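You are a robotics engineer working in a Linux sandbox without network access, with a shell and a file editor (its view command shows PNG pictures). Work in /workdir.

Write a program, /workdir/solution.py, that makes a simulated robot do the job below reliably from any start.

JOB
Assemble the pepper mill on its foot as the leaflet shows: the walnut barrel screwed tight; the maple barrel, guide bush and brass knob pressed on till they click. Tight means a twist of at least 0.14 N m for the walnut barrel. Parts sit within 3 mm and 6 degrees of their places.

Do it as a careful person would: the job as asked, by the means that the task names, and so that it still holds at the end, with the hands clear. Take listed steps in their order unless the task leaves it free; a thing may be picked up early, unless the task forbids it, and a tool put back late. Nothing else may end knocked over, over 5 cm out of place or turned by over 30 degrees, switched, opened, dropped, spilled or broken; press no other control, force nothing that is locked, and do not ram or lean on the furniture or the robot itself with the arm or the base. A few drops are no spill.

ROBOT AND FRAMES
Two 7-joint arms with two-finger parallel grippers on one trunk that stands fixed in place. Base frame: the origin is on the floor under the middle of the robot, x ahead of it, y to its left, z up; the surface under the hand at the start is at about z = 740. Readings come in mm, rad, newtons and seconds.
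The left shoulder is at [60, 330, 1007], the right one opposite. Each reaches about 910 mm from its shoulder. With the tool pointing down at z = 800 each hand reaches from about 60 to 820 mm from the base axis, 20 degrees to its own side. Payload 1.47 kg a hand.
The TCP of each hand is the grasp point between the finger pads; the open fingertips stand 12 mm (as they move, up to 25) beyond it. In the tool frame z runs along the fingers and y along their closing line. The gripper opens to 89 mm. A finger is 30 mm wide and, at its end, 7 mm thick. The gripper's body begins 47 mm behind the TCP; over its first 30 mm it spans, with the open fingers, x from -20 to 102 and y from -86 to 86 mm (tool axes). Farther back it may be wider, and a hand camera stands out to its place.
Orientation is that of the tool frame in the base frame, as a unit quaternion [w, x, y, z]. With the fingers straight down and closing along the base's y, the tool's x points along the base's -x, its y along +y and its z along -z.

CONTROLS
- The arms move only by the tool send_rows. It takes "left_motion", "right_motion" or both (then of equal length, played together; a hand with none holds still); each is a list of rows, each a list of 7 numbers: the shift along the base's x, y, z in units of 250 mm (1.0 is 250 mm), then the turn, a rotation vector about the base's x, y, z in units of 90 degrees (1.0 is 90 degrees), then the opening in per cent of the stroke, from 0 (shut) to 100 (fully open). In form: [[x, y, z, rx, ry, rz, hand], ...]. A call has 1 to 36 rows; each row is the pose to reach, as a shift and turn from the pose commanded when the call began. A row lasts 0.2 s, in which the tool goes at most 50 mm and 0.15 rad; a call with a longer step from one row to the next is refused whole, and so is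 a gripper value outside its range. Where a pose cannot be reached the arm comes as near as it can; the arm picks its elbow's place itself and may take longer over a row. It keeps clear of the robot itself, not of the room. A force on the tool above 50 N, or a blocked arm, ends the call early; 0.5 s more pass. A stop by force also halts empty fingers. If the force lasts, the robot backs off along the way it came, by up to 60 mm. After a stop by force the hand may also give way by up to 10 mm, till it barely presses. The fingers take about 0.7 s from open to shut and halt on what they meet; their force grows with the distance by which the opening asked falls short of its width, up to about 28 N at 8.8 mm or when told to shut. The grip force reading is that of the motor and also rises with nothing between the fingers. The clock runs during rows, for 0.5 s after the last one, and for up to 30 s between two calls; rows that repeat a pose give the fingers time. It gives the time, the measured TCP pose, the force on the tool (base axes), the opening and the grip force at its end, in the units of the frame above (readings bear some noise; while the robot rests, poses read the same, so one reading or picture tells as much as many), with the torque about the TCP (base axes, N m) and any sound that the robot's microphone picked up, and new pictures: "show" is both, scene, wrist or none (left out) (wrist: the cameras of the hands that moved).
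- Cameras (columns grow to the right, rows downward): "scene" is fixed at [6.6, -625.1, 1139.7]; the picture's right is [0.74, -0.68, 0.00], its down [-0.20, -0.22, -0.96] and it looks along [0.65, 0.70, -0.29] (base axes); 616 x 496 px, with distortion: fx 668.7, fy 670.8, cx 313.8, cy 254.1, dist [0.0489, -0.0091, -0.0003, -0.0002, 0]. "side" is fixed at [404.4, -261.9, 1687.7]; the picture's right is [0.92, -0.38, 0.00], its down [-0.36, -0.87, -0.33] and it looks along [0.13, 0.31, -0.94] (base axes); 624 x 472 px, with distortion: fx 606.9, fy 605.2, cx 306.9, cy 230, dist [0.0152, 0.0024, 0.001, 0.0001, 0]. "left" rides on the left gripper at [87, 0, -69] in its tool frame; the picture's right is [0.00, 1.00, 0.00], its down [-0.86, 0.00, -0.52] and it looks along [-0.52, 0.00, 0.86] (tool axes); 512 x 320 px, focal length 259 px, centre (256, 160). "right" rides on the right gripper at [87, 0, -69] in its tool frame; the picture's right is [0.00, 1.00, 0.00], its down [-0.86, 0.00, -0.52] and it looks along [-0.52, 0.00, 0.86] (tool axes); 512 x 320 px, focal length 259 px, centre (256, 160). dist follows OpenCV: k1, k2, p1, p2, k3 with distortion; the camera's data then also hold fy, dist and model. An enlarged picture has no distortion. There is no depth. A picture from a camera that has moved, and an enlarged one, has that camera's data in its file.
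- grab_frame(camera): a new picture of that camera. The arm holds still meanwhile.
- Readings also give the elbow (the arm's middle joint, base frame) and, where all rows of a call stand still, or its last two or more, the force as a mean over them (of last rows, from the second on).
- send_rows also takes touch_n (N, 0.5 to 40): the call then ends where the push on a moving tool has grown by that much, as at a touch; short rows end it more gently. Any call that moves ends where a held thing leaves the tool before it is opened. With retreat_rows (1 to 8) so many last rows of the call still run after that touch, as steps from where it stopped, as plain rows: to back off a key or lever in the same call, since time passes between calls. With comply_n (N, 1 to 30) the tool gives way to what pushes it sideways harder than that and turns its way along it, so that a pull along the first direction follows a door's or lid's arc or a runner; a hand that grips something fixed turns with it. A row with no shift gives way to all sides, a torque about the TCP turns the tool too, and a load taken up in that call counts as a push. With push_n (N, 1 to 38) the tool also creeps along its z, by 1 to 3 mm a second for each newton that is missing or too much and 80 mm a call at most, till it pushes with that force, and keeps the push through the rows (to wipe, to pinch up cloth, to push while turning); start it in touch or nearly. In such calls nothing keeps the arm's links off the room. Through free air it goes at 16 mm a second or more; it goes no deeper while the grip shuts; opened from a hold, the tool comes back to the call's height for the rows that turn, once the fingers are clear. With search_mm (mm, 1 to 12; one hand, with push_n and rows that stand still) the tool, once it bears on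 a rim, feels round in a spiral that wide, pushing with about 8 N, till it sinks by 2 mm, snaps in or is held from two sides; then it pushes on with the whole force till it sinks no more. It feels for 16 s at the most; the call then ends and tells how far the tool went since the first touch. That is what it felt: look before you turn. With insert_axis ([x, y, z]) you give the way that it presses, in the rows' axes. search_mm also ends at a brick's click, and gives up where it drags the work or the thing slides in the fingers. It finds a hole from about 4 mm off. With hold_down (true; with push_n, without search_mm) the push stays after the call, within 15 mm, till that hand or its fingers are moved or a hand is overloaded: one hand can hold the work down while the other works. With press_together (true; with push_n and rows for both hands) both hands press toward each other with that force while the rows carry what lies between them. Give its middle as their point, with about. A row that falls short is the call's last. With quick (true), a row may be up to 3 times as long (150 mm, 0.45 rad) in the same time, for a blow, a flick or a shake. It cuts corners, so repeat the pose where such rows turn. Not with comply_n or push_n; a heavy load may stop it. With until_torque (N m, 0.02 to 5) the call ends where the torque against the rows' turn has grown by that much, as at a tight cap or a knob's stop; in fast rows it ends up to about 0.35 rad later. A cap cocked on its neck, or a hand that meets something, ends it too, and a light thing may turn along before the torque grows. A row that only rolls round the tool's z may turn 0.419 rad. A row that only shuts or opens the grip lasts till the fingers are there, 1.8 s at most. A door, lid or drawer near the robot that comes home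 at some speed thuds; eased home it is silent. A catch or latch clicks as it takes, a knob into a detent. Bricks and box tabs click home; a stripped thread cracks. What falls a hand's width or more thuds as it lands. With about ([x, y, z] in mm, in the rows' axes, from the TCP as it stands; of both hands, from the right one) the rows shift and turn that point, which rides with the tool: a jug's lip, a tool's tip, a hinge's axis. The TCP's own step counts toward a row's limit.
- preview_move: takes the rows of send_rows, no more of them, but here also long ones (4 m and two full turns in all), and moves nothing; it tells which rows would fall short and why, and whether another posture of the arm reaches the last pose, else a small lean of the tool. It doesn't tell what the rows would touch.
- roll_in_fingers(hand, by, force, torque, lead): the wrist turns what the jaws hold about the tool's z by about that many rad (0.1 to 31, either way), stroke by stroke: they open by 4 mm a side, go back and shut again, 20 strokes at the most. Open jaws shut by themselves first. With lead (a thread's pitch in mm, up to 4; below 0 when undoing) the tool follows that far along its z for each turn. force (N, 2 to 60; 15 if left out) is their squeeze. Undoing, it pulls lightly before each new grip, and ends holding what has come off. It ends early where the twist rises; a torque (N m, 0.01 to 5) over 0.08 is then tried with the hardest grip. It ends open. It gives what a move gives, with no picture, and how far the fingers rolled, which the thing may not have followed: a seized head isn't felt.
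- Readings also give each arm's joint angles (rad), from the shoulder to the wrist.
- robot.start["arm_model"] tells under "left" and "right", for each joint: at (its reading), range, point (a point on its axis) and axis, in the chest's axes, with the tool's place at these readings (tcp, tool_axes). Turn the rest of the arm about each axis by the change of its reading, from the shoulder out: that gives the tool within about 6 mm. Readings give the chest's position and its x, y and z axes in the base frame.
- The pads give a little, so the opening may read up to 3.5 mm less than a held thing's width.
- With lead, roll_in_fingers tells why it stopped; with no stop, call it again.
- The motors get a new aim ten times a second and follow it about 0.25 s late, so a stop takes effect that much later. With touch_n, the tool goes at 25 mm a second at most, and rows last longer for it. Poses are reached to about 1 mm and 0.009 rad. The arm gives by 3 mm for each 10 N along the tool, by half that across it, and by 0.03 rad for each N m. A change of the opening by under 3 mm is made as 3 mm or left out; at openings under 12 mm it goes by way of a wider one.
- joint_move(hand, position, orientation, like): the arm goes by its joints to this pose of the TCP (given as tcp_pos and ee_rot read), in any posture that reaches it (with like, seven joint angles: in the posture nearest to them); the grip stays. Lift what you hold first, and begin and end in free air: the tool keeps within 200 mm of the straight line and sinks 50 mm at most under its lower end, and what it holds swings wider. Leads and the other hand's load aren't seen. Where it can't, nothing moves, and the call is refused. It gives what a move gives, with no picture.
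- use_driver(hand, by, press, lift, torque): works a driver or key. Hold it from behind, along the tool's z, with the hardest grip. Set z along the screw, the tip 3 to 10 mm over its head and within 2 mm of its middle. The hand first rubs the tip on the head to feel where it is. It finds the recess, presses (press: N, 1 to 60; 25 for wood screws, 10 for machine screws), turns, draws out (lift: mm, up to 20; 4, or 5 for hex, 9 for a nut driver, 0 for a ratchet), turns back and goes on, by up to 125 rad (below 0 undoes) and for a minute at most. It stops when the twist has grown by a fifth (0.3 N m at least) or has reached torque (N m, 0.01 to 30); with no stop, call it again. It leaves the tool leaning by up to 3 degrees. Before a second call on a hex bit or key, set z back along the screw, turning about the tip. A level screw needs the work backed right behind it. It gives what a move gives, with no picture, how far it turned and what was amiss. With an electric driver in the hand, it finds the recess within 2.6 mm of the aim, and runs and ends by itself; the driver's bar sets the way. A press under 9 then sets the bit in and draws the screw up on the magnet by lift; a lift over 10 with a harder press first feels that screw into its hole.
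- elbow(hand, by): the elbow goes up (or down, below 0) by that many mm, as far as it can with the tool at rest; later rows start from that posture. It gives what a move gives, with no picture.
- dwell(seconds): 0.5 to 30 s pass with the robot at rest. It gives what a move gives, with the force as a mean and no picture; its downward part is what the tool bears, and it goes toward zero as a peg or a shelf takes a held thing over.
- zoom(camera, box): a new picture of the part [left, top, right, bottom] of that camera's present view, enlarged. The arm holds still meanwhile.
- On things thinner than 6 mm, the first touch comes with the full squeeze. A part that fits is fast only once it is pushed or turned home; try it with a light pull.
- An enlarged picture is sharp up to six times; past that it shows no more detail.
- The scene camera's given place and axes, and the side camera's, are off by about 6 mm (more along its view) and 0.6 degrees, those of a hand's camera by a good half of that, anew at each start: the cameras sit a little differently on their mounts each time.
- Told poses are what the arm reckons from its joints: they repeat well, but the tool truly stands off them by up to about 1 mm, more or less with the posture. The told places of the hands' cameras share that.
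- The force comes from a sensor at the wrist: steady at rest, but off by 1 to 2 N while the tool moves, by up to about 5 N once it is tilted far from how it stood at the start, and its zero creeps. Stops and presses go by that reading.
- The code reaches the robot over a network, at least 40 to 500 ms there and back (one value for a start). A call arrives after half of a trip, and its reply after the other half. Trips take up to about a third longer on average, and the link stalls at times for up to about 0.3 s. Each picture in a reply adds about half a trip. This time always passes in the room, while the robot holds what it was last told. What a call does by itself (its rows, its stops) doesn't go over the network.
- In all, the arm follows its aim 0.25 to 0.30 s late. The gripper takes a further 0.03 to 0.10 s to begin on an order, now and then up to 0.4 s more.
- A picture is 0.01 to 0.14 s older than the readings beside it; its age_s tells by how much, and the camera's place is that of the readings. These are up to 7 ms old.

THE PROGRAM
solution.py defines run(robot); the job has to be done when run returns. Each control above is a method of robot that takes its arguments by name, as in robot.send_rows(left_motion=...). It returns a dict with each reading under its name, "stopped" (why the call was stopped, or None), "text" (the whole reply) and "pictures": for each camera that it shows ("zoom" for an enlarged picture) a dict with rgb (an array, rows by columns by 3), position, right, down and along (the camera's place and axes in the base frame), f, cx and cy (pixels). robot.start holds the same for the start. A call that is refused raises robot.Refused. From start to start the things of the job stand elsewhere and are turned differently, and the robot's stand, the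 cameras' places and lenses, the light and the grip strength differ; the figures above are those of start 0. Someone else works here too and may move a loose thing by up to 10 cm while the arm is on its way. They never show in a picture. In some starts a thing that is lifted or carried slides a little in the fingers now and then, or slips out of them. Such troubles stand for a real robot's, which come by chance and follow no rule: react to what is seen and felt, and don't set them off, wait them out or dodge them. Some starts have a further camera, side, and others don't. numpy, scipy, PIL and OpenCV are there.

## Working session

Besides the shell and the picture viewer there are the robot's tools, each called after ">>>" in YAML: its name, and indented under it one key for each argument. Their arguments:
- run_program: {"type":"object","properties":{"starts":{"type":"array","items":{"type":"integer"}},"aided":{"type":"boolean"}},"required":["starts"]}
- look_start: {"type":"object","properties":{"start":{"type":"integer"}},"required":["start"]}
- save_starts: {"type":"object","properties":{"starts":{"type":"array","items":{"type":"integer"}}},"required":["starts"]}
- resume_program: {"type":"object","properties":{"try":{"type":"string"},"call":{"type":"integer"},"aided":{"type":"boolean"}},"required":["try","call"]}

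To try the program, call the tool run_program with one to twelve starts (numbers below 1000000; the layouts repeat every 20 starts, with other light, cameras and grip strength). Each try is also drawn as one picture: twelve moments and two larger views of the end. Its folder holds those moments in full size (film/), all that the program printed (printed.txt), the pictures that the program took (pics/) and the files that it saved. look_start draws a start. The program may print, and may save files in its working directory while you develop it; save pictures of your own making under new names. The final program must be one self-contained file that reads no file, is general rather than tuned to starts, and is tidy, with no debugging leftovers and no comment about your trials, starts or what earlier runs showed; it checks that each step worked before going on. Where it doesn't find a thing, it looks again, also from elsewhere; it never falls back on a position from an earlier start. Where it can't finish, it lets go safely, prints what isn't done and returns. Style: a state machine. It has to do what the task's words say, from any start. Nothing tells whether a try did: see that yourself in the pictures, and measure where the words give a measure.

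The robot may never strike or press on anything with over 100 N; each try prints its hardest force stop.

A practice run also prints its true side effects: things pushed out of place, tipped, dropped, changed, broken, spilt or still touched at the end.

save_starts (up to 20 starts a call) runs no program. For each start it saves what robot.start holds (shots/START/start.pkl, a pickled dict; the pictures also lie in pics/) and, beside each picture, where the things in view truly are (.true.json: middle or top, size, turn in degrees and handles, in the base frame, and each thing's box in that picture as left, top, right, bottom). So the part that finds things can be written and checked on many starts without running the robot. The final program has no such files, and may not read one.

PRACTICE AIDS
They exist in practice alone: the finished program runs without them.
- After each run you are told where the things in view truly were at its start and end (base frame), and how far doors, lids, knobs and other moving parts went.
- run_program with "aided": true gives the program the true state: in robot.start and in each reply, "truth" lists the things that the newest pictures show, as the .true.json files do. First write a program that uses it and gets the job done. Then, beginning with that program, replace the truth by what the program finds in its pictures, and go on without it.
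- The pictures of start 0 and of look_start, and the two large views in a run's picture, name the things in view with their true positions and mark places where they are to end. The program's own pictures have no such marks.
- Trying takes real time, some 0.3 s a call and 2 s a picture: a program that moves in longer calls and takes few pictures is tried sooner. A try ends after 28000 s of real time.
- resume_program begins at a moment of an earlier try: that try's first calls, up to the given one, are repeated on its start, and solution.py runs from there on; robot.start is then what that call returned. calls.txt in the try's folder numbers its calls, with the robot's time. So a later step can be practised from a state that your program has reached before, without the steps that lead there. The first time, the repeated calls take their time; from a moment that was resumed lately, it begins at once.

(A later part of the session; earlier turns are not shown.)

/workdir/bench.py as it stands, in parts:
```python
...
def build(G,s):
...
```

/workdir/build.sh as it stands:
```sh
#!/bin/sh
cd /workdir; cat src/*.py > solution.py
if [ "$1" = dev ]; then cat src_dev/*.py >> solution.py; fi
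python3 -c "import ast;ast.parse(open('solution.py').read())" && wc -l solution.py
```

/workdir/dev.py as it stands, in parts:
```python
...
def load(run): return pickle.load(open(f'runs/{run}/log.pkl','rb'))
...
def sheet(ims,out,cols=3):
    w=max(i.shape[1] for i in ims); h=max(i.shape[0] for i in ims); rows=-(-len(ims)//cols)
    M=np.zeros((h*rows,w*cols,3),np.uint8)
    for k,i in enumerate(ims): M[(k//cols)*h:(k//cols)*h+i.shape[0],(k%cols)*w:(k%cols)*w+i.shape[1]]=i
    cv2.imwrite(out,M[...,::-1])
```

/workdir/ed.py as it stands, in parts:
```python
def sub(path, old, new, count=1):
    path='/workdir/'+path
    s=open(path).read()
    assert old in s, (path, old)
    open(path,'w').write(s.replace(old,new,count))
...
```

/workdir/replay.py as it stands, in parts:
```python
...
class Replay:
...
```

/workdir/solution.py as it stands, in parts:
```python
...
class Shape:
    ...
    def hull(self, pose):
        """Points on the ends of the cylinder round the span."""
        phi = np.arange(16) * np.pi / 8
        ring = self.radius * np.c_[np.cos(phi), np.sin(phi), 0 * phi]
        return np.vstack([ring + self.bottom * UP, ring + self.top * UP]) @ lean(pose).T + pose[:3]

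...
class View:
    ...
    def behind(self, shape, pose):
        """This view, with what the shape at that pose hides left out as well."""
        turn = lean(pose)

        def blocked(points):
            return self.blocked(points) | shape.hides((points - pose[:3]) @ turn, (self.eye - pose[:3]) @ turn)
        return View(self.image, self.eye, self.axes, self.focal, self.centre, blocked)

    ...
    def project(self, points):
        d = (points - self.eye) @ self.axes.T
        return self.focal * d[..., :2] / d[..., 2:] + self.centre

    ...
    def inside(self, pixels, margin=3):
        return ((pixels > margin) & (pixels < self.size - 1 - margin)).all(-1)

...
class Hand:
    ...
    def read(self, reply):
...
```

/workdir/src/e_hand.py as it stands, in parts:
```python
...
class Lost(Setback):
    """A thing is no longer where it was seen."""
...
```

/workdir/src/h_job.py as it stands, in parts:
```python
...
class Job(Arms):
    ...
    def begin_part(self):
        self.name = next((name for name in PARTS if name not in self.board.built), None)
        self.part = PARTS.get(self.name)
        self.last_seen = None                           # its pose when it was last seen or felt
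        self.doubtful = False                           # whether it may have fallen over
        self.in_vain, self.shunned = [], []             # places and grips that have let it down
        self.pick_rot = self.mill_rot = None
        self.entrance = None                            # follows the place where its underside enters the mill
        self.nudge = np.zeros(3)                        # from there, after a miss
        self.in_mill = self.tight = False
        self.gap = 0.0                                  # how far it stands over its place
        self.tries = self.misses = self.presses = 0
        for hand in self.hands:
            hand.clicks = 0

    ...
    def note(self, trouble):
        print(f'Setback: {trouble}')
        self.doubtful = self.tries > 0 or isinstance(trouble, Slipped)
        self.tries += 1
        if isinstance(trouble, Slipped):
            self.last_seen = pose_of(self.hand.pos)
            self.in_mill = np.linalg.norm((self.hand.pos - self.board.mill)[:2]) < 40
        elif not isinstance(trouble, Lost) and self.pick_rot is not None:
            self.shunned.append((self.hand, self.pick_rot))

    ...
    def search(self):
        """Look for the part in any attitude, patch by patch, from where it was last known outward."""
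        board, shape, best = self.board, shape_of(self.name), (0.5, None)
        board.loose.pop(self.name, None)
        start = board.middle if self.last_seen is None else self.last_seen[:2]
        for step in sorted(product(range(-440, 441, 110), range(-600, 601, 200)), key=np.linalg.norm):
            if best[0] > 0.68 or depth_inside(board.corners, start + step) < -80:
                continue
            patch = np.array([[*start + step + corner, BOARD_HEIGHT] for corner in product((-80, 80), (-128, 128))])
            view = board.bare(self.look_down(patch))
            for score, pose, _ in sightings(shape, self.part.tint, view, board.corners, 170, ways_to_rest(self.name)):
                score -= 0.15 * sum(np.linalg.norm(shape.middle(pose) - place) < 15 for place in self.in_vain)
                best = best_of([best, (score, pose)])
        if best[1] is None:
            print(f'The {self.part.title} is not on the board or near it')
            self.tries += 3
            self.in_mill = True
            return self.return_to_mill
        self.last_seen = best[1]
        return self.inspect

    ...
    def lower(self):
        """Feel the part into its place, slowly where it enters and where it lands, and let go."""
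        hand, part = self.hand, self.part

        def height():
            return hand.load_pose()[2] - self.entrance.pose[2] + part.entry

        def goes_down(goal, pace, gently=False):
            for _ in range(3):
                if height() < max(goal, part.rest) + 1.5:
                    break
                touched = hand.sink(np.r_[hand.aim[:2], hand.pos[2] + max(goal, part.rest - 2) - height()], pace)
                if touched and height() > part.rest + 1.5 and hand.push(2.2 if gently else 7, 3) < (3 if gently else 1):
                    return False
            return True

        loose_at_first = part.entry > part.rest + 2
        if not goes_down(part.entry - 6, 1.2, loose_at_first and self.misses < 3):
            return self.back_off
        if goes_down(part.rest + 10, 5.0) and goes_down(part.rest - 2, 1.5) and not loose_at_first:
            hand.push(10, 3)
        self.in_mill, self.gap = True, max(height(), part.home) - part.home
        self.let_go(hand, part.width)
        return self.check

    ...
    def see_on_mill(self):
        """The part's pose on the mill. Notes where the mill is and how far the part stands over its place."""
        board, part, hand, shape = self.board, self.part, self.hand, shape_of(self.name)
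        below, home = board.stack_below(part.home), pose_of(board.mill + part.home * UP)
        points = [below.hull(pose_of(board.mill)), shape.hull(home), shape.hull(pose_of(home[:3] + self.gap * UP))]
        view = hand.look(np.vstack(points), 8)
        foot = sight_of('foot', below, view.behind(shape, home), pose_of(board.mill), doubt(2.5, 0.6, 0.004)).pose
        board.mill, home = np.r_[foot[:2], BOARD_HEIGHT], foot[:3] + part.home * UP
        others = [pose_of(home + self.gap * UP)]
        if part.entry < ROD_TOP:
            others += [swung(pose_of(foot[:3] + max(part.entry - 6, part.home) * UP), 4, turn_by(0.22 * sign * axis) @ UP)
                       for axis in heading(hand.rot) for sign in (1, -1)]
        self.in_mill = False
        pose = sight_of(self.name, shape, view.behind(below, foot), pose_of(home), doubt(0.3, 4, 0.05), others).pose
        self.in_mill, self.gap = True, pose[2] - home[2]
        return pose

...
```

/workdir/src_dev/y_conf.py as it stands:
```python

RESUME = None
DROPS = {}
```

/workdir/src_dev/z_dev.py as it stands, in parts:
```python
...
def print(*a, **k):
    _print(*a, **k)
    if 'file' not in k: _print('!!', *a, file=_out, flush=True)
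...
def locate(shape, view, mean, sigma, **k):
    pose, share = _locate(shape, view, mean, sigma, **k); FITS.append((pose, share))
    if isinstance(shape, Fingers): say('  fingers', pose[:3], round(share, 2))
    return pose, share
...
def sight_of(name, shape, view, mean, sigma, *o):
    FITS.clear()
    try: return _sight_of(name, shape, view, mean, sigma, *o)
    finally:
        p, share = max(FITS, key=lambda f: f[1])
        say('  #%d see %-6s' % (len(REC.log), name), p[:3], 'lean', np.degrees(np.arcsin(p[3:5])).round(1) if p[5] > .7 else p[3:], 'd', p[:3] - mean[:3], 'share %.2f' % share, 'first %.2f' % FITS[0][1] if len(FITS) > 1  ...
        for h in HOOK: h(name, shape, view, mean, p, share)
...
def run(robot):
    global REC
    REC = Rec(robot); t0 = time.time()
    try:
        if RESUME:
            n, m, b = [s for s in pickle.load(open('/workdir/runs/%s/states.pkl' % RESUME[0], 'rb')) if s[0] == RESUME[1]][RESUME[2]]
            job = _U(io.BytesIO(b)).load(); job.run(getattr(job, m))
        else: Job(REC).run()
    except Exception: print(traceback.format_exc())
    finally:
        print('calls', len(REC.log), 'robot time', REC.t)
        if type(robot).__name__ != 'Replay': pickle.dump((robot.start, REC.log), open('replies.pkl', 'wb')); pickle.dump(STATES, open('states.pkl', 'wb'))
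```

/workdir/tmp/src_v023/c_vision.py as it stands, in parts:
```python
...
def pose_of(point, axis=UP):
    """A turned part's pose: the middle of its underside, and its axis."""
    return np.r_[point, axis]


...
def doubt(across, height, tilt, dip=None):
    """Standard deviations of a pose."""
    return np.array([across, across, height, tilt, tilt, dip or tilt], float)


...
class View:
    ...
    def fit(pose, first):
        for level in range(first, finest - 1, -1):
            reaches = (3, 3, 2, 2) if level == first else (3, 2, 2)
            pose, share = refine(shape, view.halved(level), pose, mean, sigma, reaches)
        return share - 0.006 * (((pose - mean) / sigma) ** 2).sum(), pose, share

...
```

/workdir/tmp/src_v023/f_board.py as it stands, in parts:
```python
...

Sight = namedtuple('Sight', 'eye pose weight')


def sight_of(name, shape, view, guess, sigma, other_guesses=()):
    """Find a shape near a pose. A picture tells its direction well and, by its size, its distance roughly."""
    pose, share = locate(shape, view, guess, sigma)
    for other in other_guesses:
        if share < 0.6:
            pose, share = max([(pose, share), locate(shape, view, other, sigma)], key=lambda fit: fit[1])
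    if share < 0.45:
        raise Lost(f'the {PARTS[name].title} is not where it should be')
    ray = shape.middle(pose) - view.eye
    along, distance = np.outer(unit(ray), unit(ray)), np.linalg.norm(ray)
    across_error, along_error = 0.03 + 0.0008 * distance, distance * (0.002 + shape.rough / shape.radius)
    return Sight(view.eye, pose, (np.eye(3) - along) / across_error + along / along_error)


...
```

```bash
cd /workdir; awk '/== choose coil/{f=1} /== choose burr/{f=0} f' runs/025_start10/trace.txt | cut -c1-330; awk '/== check seat/{f=1} /== choose walnut/{f=0} f' runs/025_start10/trace.txt | cut -c1-250; python3 summ.py 025
```

```text
== choose coil  #58 t=99
  #58 choose right pose [476.07  39.18 754.     0.     0.     1.  ] pick turn 45 x -0.60 mill turn 45
== sight_mill coil  #58 t=99
  #61 see foot   [601.41 -47.44 922.03] lean [ 0.4 -0.4] d [-0.45  0.73  0.03] share 0.94  TRUE [602.0, -49.0] z[754.0, 778.0] t0
        -> [601.44 -47.47 922.  ]
  #63 see foot   [601.42 -47.81 922.09] lean [-0.1  0. ] d [-0.03 -0.34  0.08] share 0.95  TRUE [602.0, -49.0] z[754.0, 778.0] t0
        -> [601.84 -47.77 921.76]
== pick coil  #63 t=105
  #65 see coil   [476.21  38.8  753.3 ] lean [0.1 0.1] d [ 0.14 -0.39 -0.7 ] share 0.67  TRUE [475.0, 39.0] z[754.0, 768.0] t0
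        -> [475.48  38.84 753.99]
  #67 see coil   [476.6   39.36 752.86] lean [-0.3 -0. ] d [ 1.12  0.52 -1.13] share 0.74  TRUE [475.0, 39.0] z[754.0, 768.0] t0
        -> [475.94  39.24 753.32]
  #69 see coil   [476.06  39.33 753.68] lean [-0.2 -0.2] d [0.12 0.09 0.36] share 0.68  TRUE [475.0, 39.0] z[754.0, 768.0] t0
        -> [475.28  39.34 753.82]
  #70 sink right touched False pos [469.52  39.48 785.24] load  F [-0.8  0.2  0.3] op 29.9
  #71 grip right asked 8 opening 11.9 pos [469.52  39.48 785.14]
== carry coil  #71 t=122
    #75 send_rows ['heard: thud', 'stopped in row 5 (right hand): the held thing left the tool; the commanded pose is now the measured one']
!! Setback: the coil spring slipped out of the fingers
== recover coil  #75 t=129
== survey coil  #75 t=129
  #78 survey {'head': (0.98, 586, -244), 'bush': (0.85, 480, -241), 'foot': (0.82, 603, -48), 'band': (0.8, 478, -151), 'collar': (0.81, 559, -154), 'seat': (0.68, 565, 52), 'walnut': (0.59, 643, -151), 'knob': (0.52, 678, -187)}
  #81 survey {'knob': (0.93, 555, 136), 'band': (0.87, 478, -150), 'foot': (0.8, 603, -48), 'walnut': (0.79, 649, -153), 'collar': (0.84, 558, -154), 'burr': (0.77, 474, 130), 'maple': (0.75, 645, 138), 'seat': (0.75, 566, 51)}
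== calibrate coil  #81 t=142
== return_to_mill coil  #81 t=142
== check coil  #84 t=158
  #85 see foot   [601.32 -47.89 753.99] lean [0.2 0. ] d [-1.23 -0.06 -0.01] share 0.73  TRUE [602.0, -49.0] z[754.0, 778.0] t0
  #85 see coil   [601.26 -47.66 763.07] lean [-3.6  1.6] d [ -0.07   0.23 -12.93] share 0.50 first 0.50 TRUE [619.0, 118.0] z[752.0, 768.0] t90
  #85 check 
== check seat  #136 t=254
  #137 see foot   [602.1  -47.9  755.05] lean [0.1 0.1] d [0.41 0.09 1.05] share 0.71  TRUE [602.0, -49.0] z[754.0, 778.0] t0
  #137 see seat   [602.47 -48.01 786.22] lean [ 0.1 -0.1] d [ 0.37 -0.11 -4.83] share 0.90  TRUE [602.0, -49.0] z[785.0, 793.0] t0
  #137 check 
025_start0 burr:l0N/3.5 walnut:gap5.2/0.0d maple:l12N/3.7 maple:gap3.3/0.7d maple:p18N/3.1* bush:gap1.6/0.4d bush:p35N/1.7* head:gap0.2/3.6d knob:gap1.2/2.6d knob:p27N/1.9* knob:gap0.4/2.3d | twist 0.049 0.207 0.093 0.080 0.107 0.166 0.203 0.257 | low
025_start10 [#75 send_rows ['heard: thud', 'stopped in row 5 (right hand): the held] <Setback: the coil spring slipped out of the fingers> coil:gap-12.9/3.9d seat:gap-4.8/0.1d walnut:gap5.1/0.1d maple:l9N/3.1 maple:gap5.0/0.6d maple:p19N/4.9* bush:l4N/4.3 bush:gap1.5/0.2d bush:p32N/1.7* knob:gap1.3/1.9d knob:p27N/1.8* | twist -0.042 0.135 0.159 | low #85coil:0.50
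025_start2 walnut:gap5.3/0.2d band:l2N/0.0 maple:l10N/2.6 maple:gap5.3/0.3d maple:p18N/4.6* bush:l0N/4.0 bush:gap1.5/0.2d bush:p32N/1.8* head:gap0.2/3.2d knob:gap1.4/3.4d knob:p29N/1.5* | twist -0.018 0.202 | low
025_start3 walnut:gap5.6/0.1d walnut:gap0.9/0.4d band:l2N/0.1 maple:l13N/3.0 maple:gap5.9/1.3d maple:p24N/5.5* bush:l2N/4.2 bush:gap1.9/0.2d bush:p27N/1.5* knob:gap1.4/1.9d knob:p31N/1.3* | twist 0.022 0.183 0.166 0.217 | low
```

```bash
cd /workdir && cat miss.py | head -30; for r in runs/02[345]*; do awk -v r=$r '/^== /{st=$2} st=="check" && / see /  && $3!="foot" {print $3, $0}' $r/trace.txt; done | python3 -c "
import sys,re,collections
d=collections.defaultdict(list)
for l in sys.stdin:
    m=re.search(r'^(\w+).*d \[(.*?)\] share (\S+)',l); d[m[1]].append((float(m[3]),float(m[2].split()[2])))
for k,v in d.items(): print(k,'share',sorted(x[0] for x in v)[:8],'gapmin',sorted(round(x[1],1) for x in v)[:4])
"; ls runs/025_start10/pics | head -40 | tr '\n' ' '
```

```text
"""miss.py PREFIX...: believed lateral miss at the first sink of each lower; free vs fixed in-hand fits"""
import glob,re,sys,collections,numpy as np
V=lambda s:np.array(s.split(),float)
M=collections.defaultdict(list); F=collections.defaultdict(list)
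for pat in sys.argv[1:]:
  for f in sorted(glob.glob(f'/workdir/runs/{pat}*/trace.txt')):
    st=nm=''; last=None; prev=None
    for l in open(f):
        if l.startswith('=='): st,nm=l.split()[1:3]; k=0
        m=re.search(r'-> \[(.*?)\]',l)
        if m: last=V(m[1])
        m=re.search(r'#(\d+) see (\w+) +\[(.*?)\] lean \[(.*?)\] d \[(.*?)\] share (\S+)',l)
        if m and st=='aim' and m[2]==nm:
            if prev and prev[0]==m[1]: F[nm].append((prev[2]-float(m[6]),np.linalg.norm(prev[3]),np.linalg.norm(prev[1]-V(m[3])),prev[2]))
            prev=(m[1],V(m[3]),float(m[6]),V(m[4]))
        m=re.search(r'sink \w+ touched (\w+) pos \[(.*?)\] load \[(.*?)\]',l)
        if m and st=='lower':
            k+=1
            if k==1: M[nm].append(np.linalg.norm((V(m[3])-last)[:2]))
for n in M: print(n.ljust(7),*['%.1f'%v for v in M[n]])
print('free-fixed share / lean / distance')
for n in F: print(n.ljust(7),*['%.2f/%.1f/%.1f'%v[:3] for v in F[n]])
shaft share [0.8, 0.81, 0.81, 0.82, 0.84, 0.84, 0.85, 0.85] gapmin [0.2, 0.2, 0.2, 0.3]
coil share [0.5, 0.62, 0.67, 0.68, 0.72, 0.72, 0.73, 0.73] gapmin [-12.9, -0.8, -0.4, -0.4]
burr share [0.81, 0.82, 0.83, 0.84, 0.85, 0.85, 0.85, 0.86] gapmin [-0.0, 0.1, 0.1, 0.1]
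seat share [0.83, 0.85, 0.85, 0.86, 0.87, 0.87, 0.89, 0.89] gapmin [-4.8, -0.2, -0.2, -0.1]
walnut share [0.77, 0.78, 0.79, 0.81, 0.82, 0.82, 0.83, 0.83] gapmin [-0.8, -0.2, -0.2, -0.1]
band share [0.77, 0.78, 0.78, 0.8, 0.81, 0.81, 0.82, 0.83] gapmin [-0.2, -0.2, -0.1, -0.1]
maple share [0.77, 0.77, 0.8, 0.8, 0.8, 0.81, 0.82, 0.83] gapmin [0.4, 0.4, 0.5, 0.6]
bush share [0.7, 0.76, 0.77, 0.79, 0.79, 0.8, 0.81, 0.81] gapmin [-0.1, 0.1, 0.1, 0.1]
head share [0.75, 0.77, 0.79, 0.79, 0.8, 0.81, 0.81, 0.81] gapmin [-0.1, 0.0, -0.0, 0.1]
collar share [0.82, 0.83, 0.85, 0.85, 0.86, 0.87, 0.89, 0.9] gapmin [-0.4, -0.2, -0.1, -0.1]
knob share [0.75, 0.77, 0.79, 0.79, 0.79, 0.8, 0.81, 0.81] gapmin [-0.4, 0.0, 0.1, 0.2]
000_left.json 000_left.png 000_right.json 000_right.png 000_scene.json 000_scene.png 000_side.json 000_side.png 001_zoom.json 001_zoom.png 003_zoom.json 003_zoom.png 008_zoom.json 008_zoom.png 012_zoom.json 012_zoom.png 014_zoom.json 014_zoom.png 018_zoom.json 018_zoom.png 022_zoom.json 022_zoom.png 025_zoom.json 025_zoom.png 027_zoom.json 027_zoom.png 029_zoom.json 029_zoom.png 033_zoom.json 033_zoom.png 036_zoom.json 036_zoom.png 038_zoom.json 038_zoom.png 040_zoom.json 040_zoom.png 044_zoom.json 044_zoom.png 047_zoom.json 047_zoom.png 
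```

```bash
cd /workdir && cat bench.py replay.py ed.py
```

```text
"""Collects every sight of recorded runs (cached in tmp/bench/RUN.pkl) so that new vision code can be tried on them."""
import sys,os,glob,pickle,time,numpy as np,cv2
from replay import Replay,Done
def new():
    G={}; exec(compile(''.join(open(f).read() for f in sorted(glob.glob('/workdir/src/*.py'))),'new','exec'),G); return G
def collect(run):
    p=f'/workdir/tmp/bench/{run}.pkl'
    if os.path.exists(p): return pickle.load(open(p,'rb'))
    os.makedirs('/workdir/tmp/bench',exist_ok=True); os.chdir('/workdir/tmp')
    G={}; exec(compile(open(f'/workdir/runs/{run}/solution.py').read(),'sol','exec'),G); R=Replay(run,10**6); out=[]; imgs={}
    G['_print']=lambda *a,**k:None
    for fn in ('shape_of','stack_of'):
        def mk(fn,f):
            def g(*a):
                s=f(*a); s.tag=(fn,tuple(dict(x) if isinstance(x,dict) else x for x in a)); return s
            return g
        G[fn]=mk(fn,G[fn])
    V=G['View']; beh=V.behind
    def behind(s,shape,pose):
        v=beh(s,shape,pose); v.hand=s.hand; v.beh=s.beh+[(shape.tag,np.array(pose))]; return v
    V.behind=behind
    H=G['Hand']; lk=H.look
    def look(s,*a):
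        v=lk(s,*a); v.hand=dict(side=s.side,pos=s.pos,rot=s.rot,opening=s.opening,eye=s.eye); v.beh=[]; return v
    H.look=look
    so=G['sight_of']
    def sight_of(name,shape,view,mean,sigma,*a,**k):
        try: return so(name,shape,view,mean,sigma,*a,**k)
        finally:
            imgs.setdefault(R.i,np.rint(np.exp(view.image)-40).astype(np.uint8))
            out.append(dict(run=run,i=R.i,name=name,tag=getattr(shape,'tag',('stack_of',({'walnut':0},(15,70)))),rgb=imgs[R.i],cam=(view.eye,view.axes,view.focal,view.centre),hand=view.hand,beh=view.beh,mean=np.array(mean),sigma=np.array(sigma,float),pose=G['LAST']['pose'],share=G['LAST']['share'],true=G['REC'].true(name)))
    G['sight_of']=sight_of
    try: G['run'](R)
    except Done: pass
    pickle.dump(out,open(p,'wb')); os.chdir('/workdir'); return out
def build(G,s):
    h=s['hand']; boxes=G['finger_boxes'](h['opening'])+[[-0.7],[0.7]]
    def blocked(places):
        way=((places-h['pos'])@h['rot']-h['eye'])[:,None,None]
        c=(boxes-h['eye'])/np.where(way==0,1e-9,way)
        a,b=c.min(2).max(2),c.max(2).min(2)
        return ((a<b)&(a<1)&(b>0)).any(1)
    v=G['View'](np.log(s['rgb'].astype(np.float32)+40),*s['cam'],blocked)
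    for tag,pose in s['beh']: v=v.behind(G[tag[0]](*tag[1]),pose)
    return G[s['tag'][0]](*s['tag'][1]),v
def draw(G,s,shape,view,pose,text='',z=1.25,crop=None):
    im=cv2.resize((255*(s['rgb']/255.)**.7).astype(np.uint8),None,fx=z,fy=z,interpolation=cv2.INTER_CUBIC)
    pts,tan=G['visible_edges'](shape,pose,view,6.); px,n,l,_=view.trace(pts,tan); off,st=view.nearest_edges(px,n,2)
    w=st*np.maximum(1-(off/2.3)**2,0)**2
    for (u,v),k in zip((px+.5)*z-.5,w):
        if 0<=u<im.shape[1] and 0<=v<im.shape[0]: cv2.circle(im,(int(u*16),int(v*16)),15,(int(255*min(1,2-2*k)),int(255*min(1,2*k)),0),-1,cv2.LINE_AA,4)
    im=np.ascontiguousarray(im[::-1,::-1])
    if crop: im=np.ascontiguousarray(im[:,(im.shape[1]-crop)//2:(im.shape[1]+crop)//2])
    cv2.putText(im,'#%d %s %s'%(s['i'],s['name'],text),(4,16),0,.55,(255,255,0),1,cv2.LINE_AA); return im
def show(items,cols=2,**k):
    from dev import sheet
    G=new(); ims=[]
    for s in items:
        shape,v=build(G,s); pose,share=G['locate'](shape,v,s['mean'],s['sigma']); ims.append(draw(G,s,shape,v,pose,'%.2f'%share,**k))
        print(s['run'],s['i'],s['name'],pose[:3].round(2),np.degrees(pose[3:]).round(1),round(share,2),s['true'])
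    sheet(ims,'/workdir/tmp/s.png',cols)
if __name__=='__main__':
    for r in sys.argv[1:]: print(r,len(collect(r)))
"""replay.py RUN [first last]: re-runs solution code on recorded replies, draws the fits to tmp/fit/"""
import sys,os,pickle,glob,shutil,numpy as np,cv2
from PIL import Image
class Done(BaseException): pass
class Replay:
    class Refused(Exception): pass
    def __init__(s,run,last):
        s.dir=f'/workdir/runs/{run}'; s.start,s.log=pickle.load(open(s.dir+'/replies.pkl','rb')); s.i=0; s.last=last
        s.files=iter(sorted(glob.glob(s.dir+'/pics/*_zoom.png'),key=lambda f:int(os.path.basename(f).split('_')[0])))
    def __getattr__(s,m):
        def call(**kw):
            if s.i>=min(len(s.log),s.last): raise Done
            mm,k,rep=s.log[s.i]
            if mm!=m: print('diverged at',s.i+1,m,mm); raise Done
            s.i+=1
            if isinstance(rep,str): raise s.Refused(rep)
            rep=dict(rep); rep['pictures']={c:dict(p,rgb=np.array(Image.open(next(s.files)).convert('RGB'))) for c,p in rep['pictures'].items()}
            return rep
        return call
def replay(run,first=0,last=10**6,own=False,hook=None):
    os.makedirs('/workdir/tmp/fit',exist_ok=True); os.chdir('/workdir/tmp')
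    G={}
    src=''.join(open(f).read() for f in sorted(glob.glob('/workdir/src/*.py')))+open('/workdir/src_dev/y_conf.py').read()+open('/workdir/src_dev/z_dev.py').read() if own else open(f'/workdir/runs/{run}/solution.py').read()
    exec(compile(src,'sol','exec'),G); R=Replay(run,last); ims={}
    def draw(name,shape,view,mean,pose,share):
        if hook: hook(R.i,name,shape,view,mean,pose,share,G)
        if R.i<first: return
        if R.i not in ims:
            rgb=np.clip(np.exp(view.image)-40,0,255); ims[R.i]=[cv2.resize((255*(rgb/255.)**.7).astype(np.uint8),None,fx=1.25,fy=1.25,interpolation=cv2.INTER_CUBIC),'']
        im=ims[R.i][0]; ims[R.i][1]+=' %s %.2f'%(name,share)
        for u,w in (view.project(G['visible_edges'](shape,pose,view,7.)[0])+.5)*1.25-.5:
            if 0<=u<im.shape[1] and 0<=w<im.shape[0]: cv2.circle(im,(int(u*16),int(w*16)),13,(0,255,0) if name!='foot' else (255,0,255),-1,cv2.LINE_AA,4)
    G['HOOK'].append(draw)
    try: G['run'](R)
    except Done: pass
    for i,(im,t) in ims.items():
        im=np.ascontiguousarray(im[::-1,::-1]); cv2.putText(im,'#%d%s'%(i,t),(4,16),0,.55,(255,255,0),1,cv2.LINE_AA); cv2.imwrite(f'/workdir/tmp/fit/{run}_{i}.png',im[...,::-1])
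    return G
if __name__=='__main__':
    run=sys.argv[1]; want=[int(a) for a in sys.argv[2:]]
    if not all(os.path.exists(f'/workdir/tmp/fit/{run}_{i}.png') for i in want): replay(run,0,max(want)+1)
    from dev import sheet
    sheet([cv2.imread(f'/workdir/tmp/fit/{run}_{i}.png')[...,::-1] for i in want if os.path.exists(f'/workdir/tmp/fit/{run}_{i}.png')],'/workdir/tmp/s.png',2 if len(want)<7 else 3)
def sub(path, old, new, count=1):
    path='/workdir/'+path
    s=open(path).read()
    assert old in s, (path, old)
    open(path,'w').write(s.replace(old,new,count))
def between(path, a, b, new):
    path='/workdir/'+path
    s=open(path).read()
    i=s.index(a); j=s.index(b,i)
    open(path,'w').write(s[:i]+new+s[j:])
```

```bash
cd /workdir && cat > absent.py <<'E'
"""absent.py RUN: at each check, look for the NEXT part (which is absent) in the same picture"""
import sys,os,numpy as np
from replay import Replay,Done
run=sys.argv[1]; os.chdir('/workdir/tmp')
G={}; exec(compile(open(f'/workdir/runs/{run}/solution.py').read(),'sol','exec'),G); R=Replay(run,10**6)
G['_print']=lambda *a,**k:None
H=G['Hand']; lk=H.look; LV={}
def look(s,*a):
    v=lk(s,*a); LV['v']=v; return v
H.look=look
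J=G['Job']; som=J.see_on_mill; out=[]
def see(s):
    p=som(s); names=list(G['PARTS']); i=names.index(s.name)
    if i+1<len(names) and abs(s.gap)<1.8:
        n=names[i+1]; part=G['PARTS'][n]; v=LV['v']; built={**s.board.built,s.name:s.part.home}
        foot=G['pose_of'](s.board.mill); below=G['stack_of'](built); home=G['pose_of'](s.board.mill+part.home*G['UP'])
        sh=G['shape_of'](n)
        ins=v.inside(v.project(sh.hull(home))).mean()
        q,share=G['_locate'](sh,v.behind(below,foot),home,G['doubt'](.3,4,.05))
        out.append('%s %.2f/%.0f%s'%(n,share,q[2]-home[2],'' if ins>.95 else '(%.1f)'%ins))
    return p
J.see_on_mill=see
try: G['run'](R)
except Done: pass
print(run,*out,sep=' | ')
E
nproc; for r in 025_start0 025_start2 025_start3 024_start13; do python3 absent.py $r & done; wait
```

```text
2
025_start3 | coil 0.50/1 | burr 0.36/1 | seat 0.51/-11(0.8) | walnut 0.21/-5(0.5) | band 0.42/2 | maple 0.57/-0(0.5) | bush 0.38/-4 | head 0.44/-1(0.6) | collar 0.46/-5 | knob 0.46/-0(0.5)
025_start0 | coil 0.43/-0 | burr 0.33/-0 | seat 0.40/-8(0.8) | walnut 0.43/0(0.5) | band 0.36/-8 | maple 0.36/6(0.5) | bush 0.31/-6 | head 0.30/-1(0.6) | head 0.33/3(0.6) | collar 0.36/-2 | knob 0.49/-10(0.5)
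025_start2 | coil 0.45/0 | burr 0.38/0 | seat 0.48/-11(0.8) | walnut 0.47/1(0.5) | band 0.42/1 | maple 0.46/6(0.5) | bush 0.32/7 | head 0.29/7(0.6) | head 0.31/8(0.5) | collar 0.46/-6 | knob 0.45/-10(0.5)
024_start13 | coil 0.54/0 | burr 0.36/-3 | seat 0.48/-12(0.8) | walnut 0.51/0(0.5) | band 0.40/1 | maple 0.61/-1(0.5) | bush 0.30/2 | head 0.32/7(0.6) | head 0.36/8(0.5) | collar 0.43/-6 | knob 0.41/-1(0.5)
```

```bash
cd /workdir && python3 - <<'E'
from ed import *
sub('src/f_board.py','''def sight_of(name, shape, view, guess, sigma, other_guesses=()):
    """Find a shape near a pose. A picture tells its direction well and, by its size, its distance roughly."""
    pose, share = locate(shape, view, guess, sigma)
    for other in other_guesses:
        if share < 0.6:
            pose, share = max([(pose, share), locate(shape, view, other, sigma)], key=lambda fit: fit[1])
    if share < 0.45:
''','''def sight_of(name, shape, view, guess, sigma, other_guesses=(), proof=LIKELY):
    """Find a shape near a pose. A picture tells its direction well and, by its size, its distance roughly."""
    pose, share = locate(shape, view, guess, sigma)
    for other in other_guesses:
        if share < SURE:
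            pose, share = max([(pose, share), locate(shape, view, other, sigma)], key=lambda fit: fit[1])
    if share < proof:
''')
sub('src/f_board.py','''Sight = namedtuple('Sight', 'eye pose weight')
''','''LIKELY, SURE = 0.45, 0.64   # shares of matching edges: for a thing that is expected, and for one that may be absent
Sight = namedtuple('Sight', 'eye pose weight')
''')
sub('src/h_job.py','''        self.in_mill = self.tight = False
        self.gap''','''        self.in_mill = self.tight = False
        self.proof = LIKELY                             # how well it has to be seen on the mill
        self.gap''')
sub('src/h_job.py','''            self.last_seen = pose_of(self.hand.pos)
''','''            self.last_seen, self.proof = pose_of(self.hand.pos), SURE
''')
sub('src/h_job.py','''        board.loose.pop(self.name, None)
        start =''','''        board.loose.pop(self.name, None)
        self.proof = LIKELY
        start =''')
sub('src/h_job.py','''        self.in_mill, self.gap = True, max(height(), part.home) - part.home
''','''        self.in_mill, self.gap, self.proof = True, max(height(), part.home) - part.home, LIKELY
''')
sub('src/h_job.py','''        pose = sight_of(self.name, shape, view.behind(below, foot), pose_of(home), doubt(0.3, 4, 0.05), others).pose
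        self.in_mill, self.gap = True, pose[2] - home[2]
''','''        view, sigma = view.behind(below, foot), doubt(0.3, 4, 0.05)
        pose = sight_of(self.name, shape, view, pose_of(home), sigma, others, self.proof).pose
        if pose[2] < home[2] - 2.5:
            raise Lost(f'the {part.title} is not at its height on the mill')
        self.in_mill, self.gap, self.proof = True, pose[2] - home[2], LIKELY
''')
E
cat > conf.sh <<'E'
#!/bin/sh
# conf.sh RESUME DROPS
printf '\nRESUME = %s\nDROPS = %s\n' "$1" "${2:-{\}}" > /workdir/src_dev/y_conf.py; /workdir/build.sh dev; cat /workdir/src_dev/y_conf.py
E
chmod +x conf.sh; python3 - <<'E'
import pickle
print([(s[0],s[1]) for s in pickle.load(open('/workdir/runs/025_start10/states.pkl','rb'))][:30])
E
sed -n 73,77p runs/025_start10/calls.txt | cut -c1-200
sed -i 's/job = _U(io.BytesIO(b)).load(); job.run/job = _U(io.BytesIO(b)).load(); job.__dict__.setdefault("proof", SURE); job.run/' src_dev/z_dev.py
./conf.sh "('025_start10', 75, 0)"
```

```text
[(0, 'find_board'), (4, 'find_fingers'), (10, 'survey'), (15, 'calibrate'), (33, 'choose'), (34, 'sight_mill'), (38, 'pick'), (46, 'carry'), (51, 'aim'), (53, 'lower'), (57, 'check'), (58, 'choose'), (58, 'sight_mill'), (63, 'pick'), (71, 'carry'), (75, 'recover'), (75, 'survey'), (81, 'calibrate'), (81, 'return_to_mill'), (84, 'check'), (85, 'choose'), (87, 'sight_mill'), (91, 'pick'), (99, 'carry'), (104, 'aim'), (107, 'lower'), (110, 'check'), (111, 'choose'), (111, 'sight_mill'), (116, 'pick')]
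73 124.9 s send_rows
74 127.4 s send_rows
75 129.1 s send_rows
76 130.1 s send_rows
77 132.9 s send_rows
1636 solution.py

RESUME = ('025_start10', 75, 0)
DROPS = {}
```

>>> resume_program:
  try: "025_start10"
  call: 75
  aided: true

```text
start 10: the program ran to its end; ended at 566 s after 173 calls; force stops 0; side effects: none; picture: runs/026_start10/film.png
truly, at the start (base frame, mm): mill foot middle [602.0, -49.0, 766.0], turned -89.0 degrees; grinder shaft middle [650.0, 46.0, 830.0], turned -89.0 degrees; coil spring middle [475.0, 39.0, 761.0], turned -89.0 degrees; ring burr middle [474.0, 129.0, 765.0], turned -89.0 degrees; blue spring seat middle [565.0, 50.0, 758.0], turned -89.0 degrees; purple band middle [478.0, -151.0, 758.0], turned -89.0 degrees; domed mill head middle [585.0, -245.0, 771.0], turned -89.0 degrees; steel collar middle [558.0, -155.0, 758.0], turned -89.0 degrees; walnut barrel middle [648.0, -154.0, 788.0], turned -89.0 degrees; maple barrel middle [644.0, 136.0, 775.0], turned -89.0 degrees; guide bush middle [480.0, -241.0, 762.0], turned -89.0 degrees; brass knob middle [554.0, 135.0, 763.0], turned -89.0 degrees; assembly board middle [562.0, -50.0, 747.0], turned -89.0 degrees; yellow cloth middle [595.0, 410.0, 762.0], its own corners [[538.0, 470.0, 741.0], [489.0, 369.0, 744.0], [673.0, 409.0, 741.0], [638.0, 522.0, 741.0]], 24% lying open
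truly, at the end (base frame, mm): mill foot middle [602.0, -49.0, 766.0], turned -89.0 degrees; grinder shaft middle [602.0, -49.0, 838.0], turned -93.0 degrees; coil spring middle [619.0, 118.0, 760.0], turned -38.0 degrees; ring burr middle [474.0, 129.0, 765.0], turned -89.0 degrees; blue spring seat middle [565.0, 50.0, 758.0], turned -89.0 degrees; purple band middle [478.0, -151.0, 758.0], turned -89.0 degrees; domed mill head middle [585.0, -245.0, 771.0], turned -89.0 degrees; steel collar middle [558.0, -155.0, 758.0], turned -89.0 degrees; walnut barrel middle [648.0, -154.0, 788.0], turned -89.0 degrees; maple barrel middle [644.0, 136.0, 775.0], turned -89.0 degrees; guide bush middle [480.0, -241.0, 762.0], turned -89.0 degrees; brass knob middle [554.0, 135.0, 763.0], turned -89.0 degrees; yellow cloth middle [595.0, 410.0, 762.0], its own corners [[538.0, 470.0, 741.0], [489.0, 369.0, 744.0], [673.0, 409.0, 741.0], [638.0, 522.0, 741.0]], 24% lying open; assembly board middle [562.0, -50.0, 747.0], turned -89.0 degrees
Setback: the coil spring is not at its height on the mill
Setback: the coil spring is not where it should be
Setback: the coil spring is not where it should be
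Setback: the coil spring is not where it should be
Setback: the coil spring is not where it should be
Setback: the coil spring is not where it should be
Setback: the coil spring is not where it should be
Setback: the coil spring is not where it should be
Setback: the coil spring is not where it should be
Not done: coil spring, ring burr, blue spring seat, walnut barrel, purple band, maple barrel, guide bush, domed head, steel collar, brass knob
calls 173 robot time 566.2
```

```bash
cd /workdir; cut -c1-260 runs/026_start10/trace.txt | head -70
```

```text
== recover coil  #0 t=129
== survey coil  #0 t=129
  #3 survey {'head': (0.96, 585, -244), 'bush': (0.86, 480, -241), 'foot': (0.82, 602, -48), 'band': (0.81, 477, -150), 'walnut': (0.8, 648, -152), 'collar': (0.81, 559, -154), 'seat': (0.76, 565, 51), 'knob': (0.53, 678, -187)}
  #6 survey {'knob': (0.95, 555, 137), 'band': (0.86, 478, -150), 'foot': (0.79, 603, -48), 'collar': (0.84, 559, -154), 'walnut': (0.76, 649, -153), 'burr': (0.76, 474, 130), 'seat': (0.78, 566, 52), 'maple': (0.45, 669, -56)}
== calibrate coil  #6 t=142
== return_to_mill coil  #6 t=142
== check coil  #9 t=158
  #10 see foot   [601.48 -48.18 754.03] lean [0.2 0. ] d [-0.86 -0.31  0.03] share 0.72  TRUE [602.0, -49.0] z[754.0, 778.0] t0
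  #10 see coil   [601.58 -47.9  762.65] lean [ 1.9 -1.1] d [  0.1    0.28 -13.38] share 0.66  TRUE [619.0, 118.0] z[752.0, 768.0] t90
!! Setback: the coil spring is not at its height on the mill
== recover coil  #10 t=158
  #11 grip right asked 38 opening 38.3 pos [559.51 -34.8  858.91]
== survey coil  #11 t=160
  #14 survey {'head': (0.98, 586, -244), 'bush': (0.86, 480, -241), 'foot': (0.81, 603, -48), 'band': (0.81, 478, -151), 'walnut': (0.79, 649, -152), 'collar': (0.81, 559, -154), 'seat': (0.74, 565, 51)}
  #17 survey {'knob': (0.96, 555, 137), 'band': (0.87, 478, -150), 'foot': (0.79, 603, -48), 'collar': (0.84, 558, -154), 'walnut': (0.76, 649, -153), 'burr': (0.78, 474, 130), 'maple': (0.75, 644, 138), 'seat': (0.78, 566, 51)}
== calibrate coil  #17 t=174
== search coil  #17 t=174
  #20 tile 0.60 [699.76 -82.83 759.78   0.06   1.    -0.07] 0.47 [699.38 -24.71 759.8   -0.02  -1.    -0.04]
  #22 tile 0.38 [ 548.37 -168.78  759.64   -0.42   -0.91    0.03]
  #25 tile 0.59 [810.54 -45.06 745.42  -0.13  -0.99  -0.04] 0.59 [773.46 106.22 745.37  -0.61   0.79  -0.03] 0.48 [700.71 -72.45 759.22  -0.09  -0.99   0.08]
  #27 tile 0.65 [699.26 -97.96 760.07   0.14  -0.98  -0.14] 0.64 [ 699.37 -112.23  759.85   -0.16    0.98    0.13] 0.55 [ 701.37 -191.14  760.03   -0.07    1.     -0.04]
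  #30 tile 0.54 [650.03 307.63 745.69  -0.43   0.9    0.08] 0.53 [625.63 117.5  759.63  -0.99   0.14  -0.  ] 0.43 [657.57 314.87 745.32  -0.99  -0.15  -0.03]
  #33 tile 0.54 [ 463.95 -175.3   759.62   -0.4    -0.91    0.07] 0.40 [ 421.58 -175.68  753.2     0.      0.      1.  ] 0.39 [415.75 103.03 754.26   0.    -0.     1.  ]
  #35 tile 0.53 [ 588.16 -198.77  760.12    0.01   -1.     -0.02] 0.50 [ 572.71 -273.12  757.7    -0.08   -1.      0.04] 0.49 [ 570.91 -286.65  759.28    0.02    1.     -0.04]
  #38 tile 0.44 [427.08 174.77 758.93  -0.01   1.     0.01] 0.44 [427.06 188.74 759.08  -0.    -1.    -0.01] 0.40 [553.02 205.41 744.47   0.03  -1.    -0.08]
  #41 tile 0.85 [ 819.2  -109.65  742.95   -0.23    0.97    0.01] 0.80 [ 838.33 -108.38  745.23   -0.24    0.97    0.02] 0.71 [838.21 -93.6  745.8   -0.11  -0.99   0.03]
== inspect coil  #41 t=237
  #45 see coil   [ 817.17 -115.83  743.34] lean [-0.21  0.98  0.01] d [-2.03 -6.18  0.39] share 0.39  TRUE [619.0, 118.0] z[752.0, 768.0] t90
!! Setback: the coil spring is not where it should be
== recover coil  #45 t=244
== survey coil  #45 t=244
  #47 survey {'head': (0.98, 586, -244), 'bush': (0.86, 480, -240), 'foot': (0.81, 602, -48), 'band': (0.81, 478, -150), 'walnut': (0.8, 648, -152), 'collar': (0.81, 559, -154), 'seat': (0.75, 565, 52)}
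  #50 survey {'knob': (0.94, 555, 137), 'band': (0.87, 478, -150), 'maple': (0.8, 644, 138), 'foot': (0.79, 603, -48), 'collar': (0.83, 558, -154), 'burr': (0.79, 474, 130), 'walnut': (0.75, 649, -152), 'seat': (0.77, 566, 51)}
== calibrate coil  #50 t=255
== search coil  #50 t=255
  #53 tile 0.70 [741.34  37.35 744.43  -0.47   0.88   0.06] 0.60 [775.22  10.07 745.09  -0.42   0.91  -0.03] 0.58 [739.88  43.47 738.93   0.    -0.     1.  ]
== inspect coil  #53 t=265
  #58 see coil   [752.51  35.91 749.63] lean [-0.44  0.9   0.07] d [11.17 -1.44  5.2 ] share 0.22  TRUE [619.0, 118.0] z[752.0, 768.0] t90
!! Setback: the coil spring is not where it should be
== recover coil  #58 t=277
== survey coil  #58 t=277
  #60 survey {'knob': (0.97, 555, 137), 'band': (0.88, 478, -150), 'maple': (0.81, 644, 138), 'foot': (0.8, 603, -48), 'collar': (0.85, 558, -154), 'burr': (0.78, 474, 130), 'walnut': (0.73, 649, -153), 'seat': (0.77, 566, 51), 'coil': (0.61, 613, 119)}
  #63 survey {'head': (0.98, 586, -244), 'bush': (0.86, 480, -241), 'foot': (0.81, 603, -48), 'walnut': (0.8, 648, -152), 'band': (0.8, 478, -151), 'collar': (0.82, 559, -154), 'seat': (0.74, 565, 52)}
== calibrate coil  #63 t=289
== search coil  #63 t=289
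  #66 tile 0.67 [772.29 181.68 746.31  -0.4    0.92   0.05] 0.65 [768.35 179.79 747.45  -0.36   0.93   0.06] 0.62 [771.08 170.66 745.08  -0.27   0.96  -0.01]
  #68 tile 0.60 [763.58 176.16 746.23  -0.37   0.93   0.02] 0.58 [757.52 164.06 746.09  -0.32   0.95  -0.  ] 0.48 [744.19 169.4  744.48  -0.34   0.94   0.05]
  #71 tile 0.89 [879.23 -17.67 747.56  -0.3    0.95   0.05] 0.61 [858.62 -24.87 745.82  -0.35   0.94   0.02] 0.59 [866.23 -36.21 749.73  -0.35   0.94  -0.06]
== inspect coil  #71 t=312
  #75 see coil   [878.4  -15.61 747.37] lean [-0.33  0.94  0.07] d [-0.83  2.06 -0.19] share 0.04  TRUE [619.0, 118.0] z[752.0, 768.0] t90
!! Setback: the coil spring is not where it should be
== recover coil  #75 t=319
== survey coil  #75 t=319
  #77 survey {'head': (0.97, 586, -244), 'bush': (0.85, 480, -241), 'foot': (0.81, 603, -48), 'band': (0.81, 478, -150), 'walnut': (0.78, 648, -153), 'collar': (0.81, 559, -154), 'seat': (0.76, 565, 51)}
  #80 survey {'knob': (0.95, 554, 137), 'band': (0.88, 478, -150), 'foot': (0.79, 603, -48), 'maple': (0.78, 644, 138), 'collar': (0.82, 558, -154), 'seat': (0.8, 566, 51), 'burr': (0.77, 474, 130), 'walnut': (0.72, 649, -153)}
== calibrate coil  #80 t=331
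== search coil  #80 t=331
  #83 tile 0.67 [806.55  55.54 746.12  -0.96  -0.27   0.  ] 0.62 [853.74 -59.87 745.67   0.01   1.    -0.09] 0.59 [787.14  42.97 740.6   -0.    -0.     1.  ]
  #85 tile
  #87 tile 0.52 [ 816.43 -124.24  745.34   -0.19    0.98   -0.01] 0.49 [ 816.55 -113.76  745.59   -0.22    0.97   -0.01] 0.44 [ 876.19 -194.55  745.98   -0.13   -0.99   -0.06]
  #90 tile 0.58 [794.4  165.78 747.77  -0.18   0.98  -0.05] 0.57 [749.12 160.05 746.19  -0.23   0.97  -0.08] 0.55 [842.69 168.42 744.4   -0.09   0.99  -0.05]
  #93 tile 0.35 [ 703.37 -191.63  759.52   -0.09    0.99   -0.09] 0.18 [ 770.74 -379.79  745.98   -0.98    0.21    0.07] 0.07 [ 731.86 -375.73  741.08   -0.     -0.      1.  ]
  #96 tile 0.66 [797.91  35.89 749.79  -0.79   0.61   0.03] 0.65 [775.72 162.46 746.19  -0.11   0.99  -0.07] 0.65 [776.   162.46 745.91  -0.11   0.99  -0.07]
  #99 tile 0.47 [602.76 112.34 753.51   0.     0.     1.  ] 0.40 [617.62 114.55 757.92  -0.42   0.91   0.04] 0.30 [659.68  46.91 759.51  -1.    -0.03  -0.06]
  #101 tile 0.59 [609.4  -80.59 758.47  -0.3    0.95   0.11] 0.50 [ 590.72 -199.86  757.67   -0.05   -1.      0.02] 0.50 [ 606.37 -201.01  758.06   -0.09   -1.     -0.03]
  #104 tile 0.45 [652.56 206.75 745.61   0.02  -1.    -0.06] 0.43 [651.12  50.34 759.82  -0.45  -0.89   0.03] 0.38 [579.43 205.52 746.51   0.05  -1.    -0.05]
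  #108 tile
  #110 tile 0.71 [ 340.5  -336.73  745.46   -0.73   -0.69    0.  ] 0.44 [ 423.79 -273.71  759.84   -0.39   -0.92   -0.05] 0.41 [ 436.28 -283.71  759.24   -1.      0.06    0.01]
== inspect coil  #110 t=410
  #114 see coil   [ 339.3  -335.4   746.26] lean [-0.72 -0.7   0.01] d [-1.19  1.33  0.81] share 0.17  TRUE [619.0, 118.0] z[752.0, 768.0] t90
```

```bash
cd /workdir && ls runs/026_start10/pics | grep png | head -24 | tr '\n' ' '; python3 - <<'E'
import pickle,glob,os,cv2,numpy as np
from dev import sheet
start,log=pickle.load(open('runs/026_start10/replies.pkl','rb'))
z=[i+1 for i,l in enumerate(log) if l[0]=='zoom']
f=sorted(glob.glob('runs/026_start10/pics/*_zoom.png'))
print(len(z),len(f),z[:20])
m=dict(zip(z,f[-len(z):]))
ims=[]
for i in (10,20,25,30,41,99):
    im=cv2.imread(m[i])[::-1,::-1,::-1].copy(); im=cv2.resize(im,None,fx=1.25,fy=1.25,interpolation=cv2.INTER_CUBIC); cv2.putText(im,'#%d'%i,(4,16),0,.55,(255,255,0),1,cv2.LINE_AA); ims.append(im)
print(im.shape)
sheet(ims,'tmp/s.png',2)
E
```

```text
097_zoom.png 101_zoom.png 107_zoom.png 111_zoom.png 115_zoom.png 119_zoom.png 121_zoom.png 125_zoom.png 127_zoom.png 131_zoom.png 135_zoom.png 137_zoom.png 141_zoom.png 144_zoom.png 147_zoom.png 149_zoom.png 151_zoom.png 155_zoom.png 158_zoom.png 162_zoom.png 164_zoom.png 166_zoom.png 170_zoom.png 173_zoom.png 67 67 [3, 6, 10, 14, 17, 20, 22, 25, 27, 30, 33, 35, 38, 41, 43, 45, 47, 50, 53, 56]
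(400, 640, 3)
```

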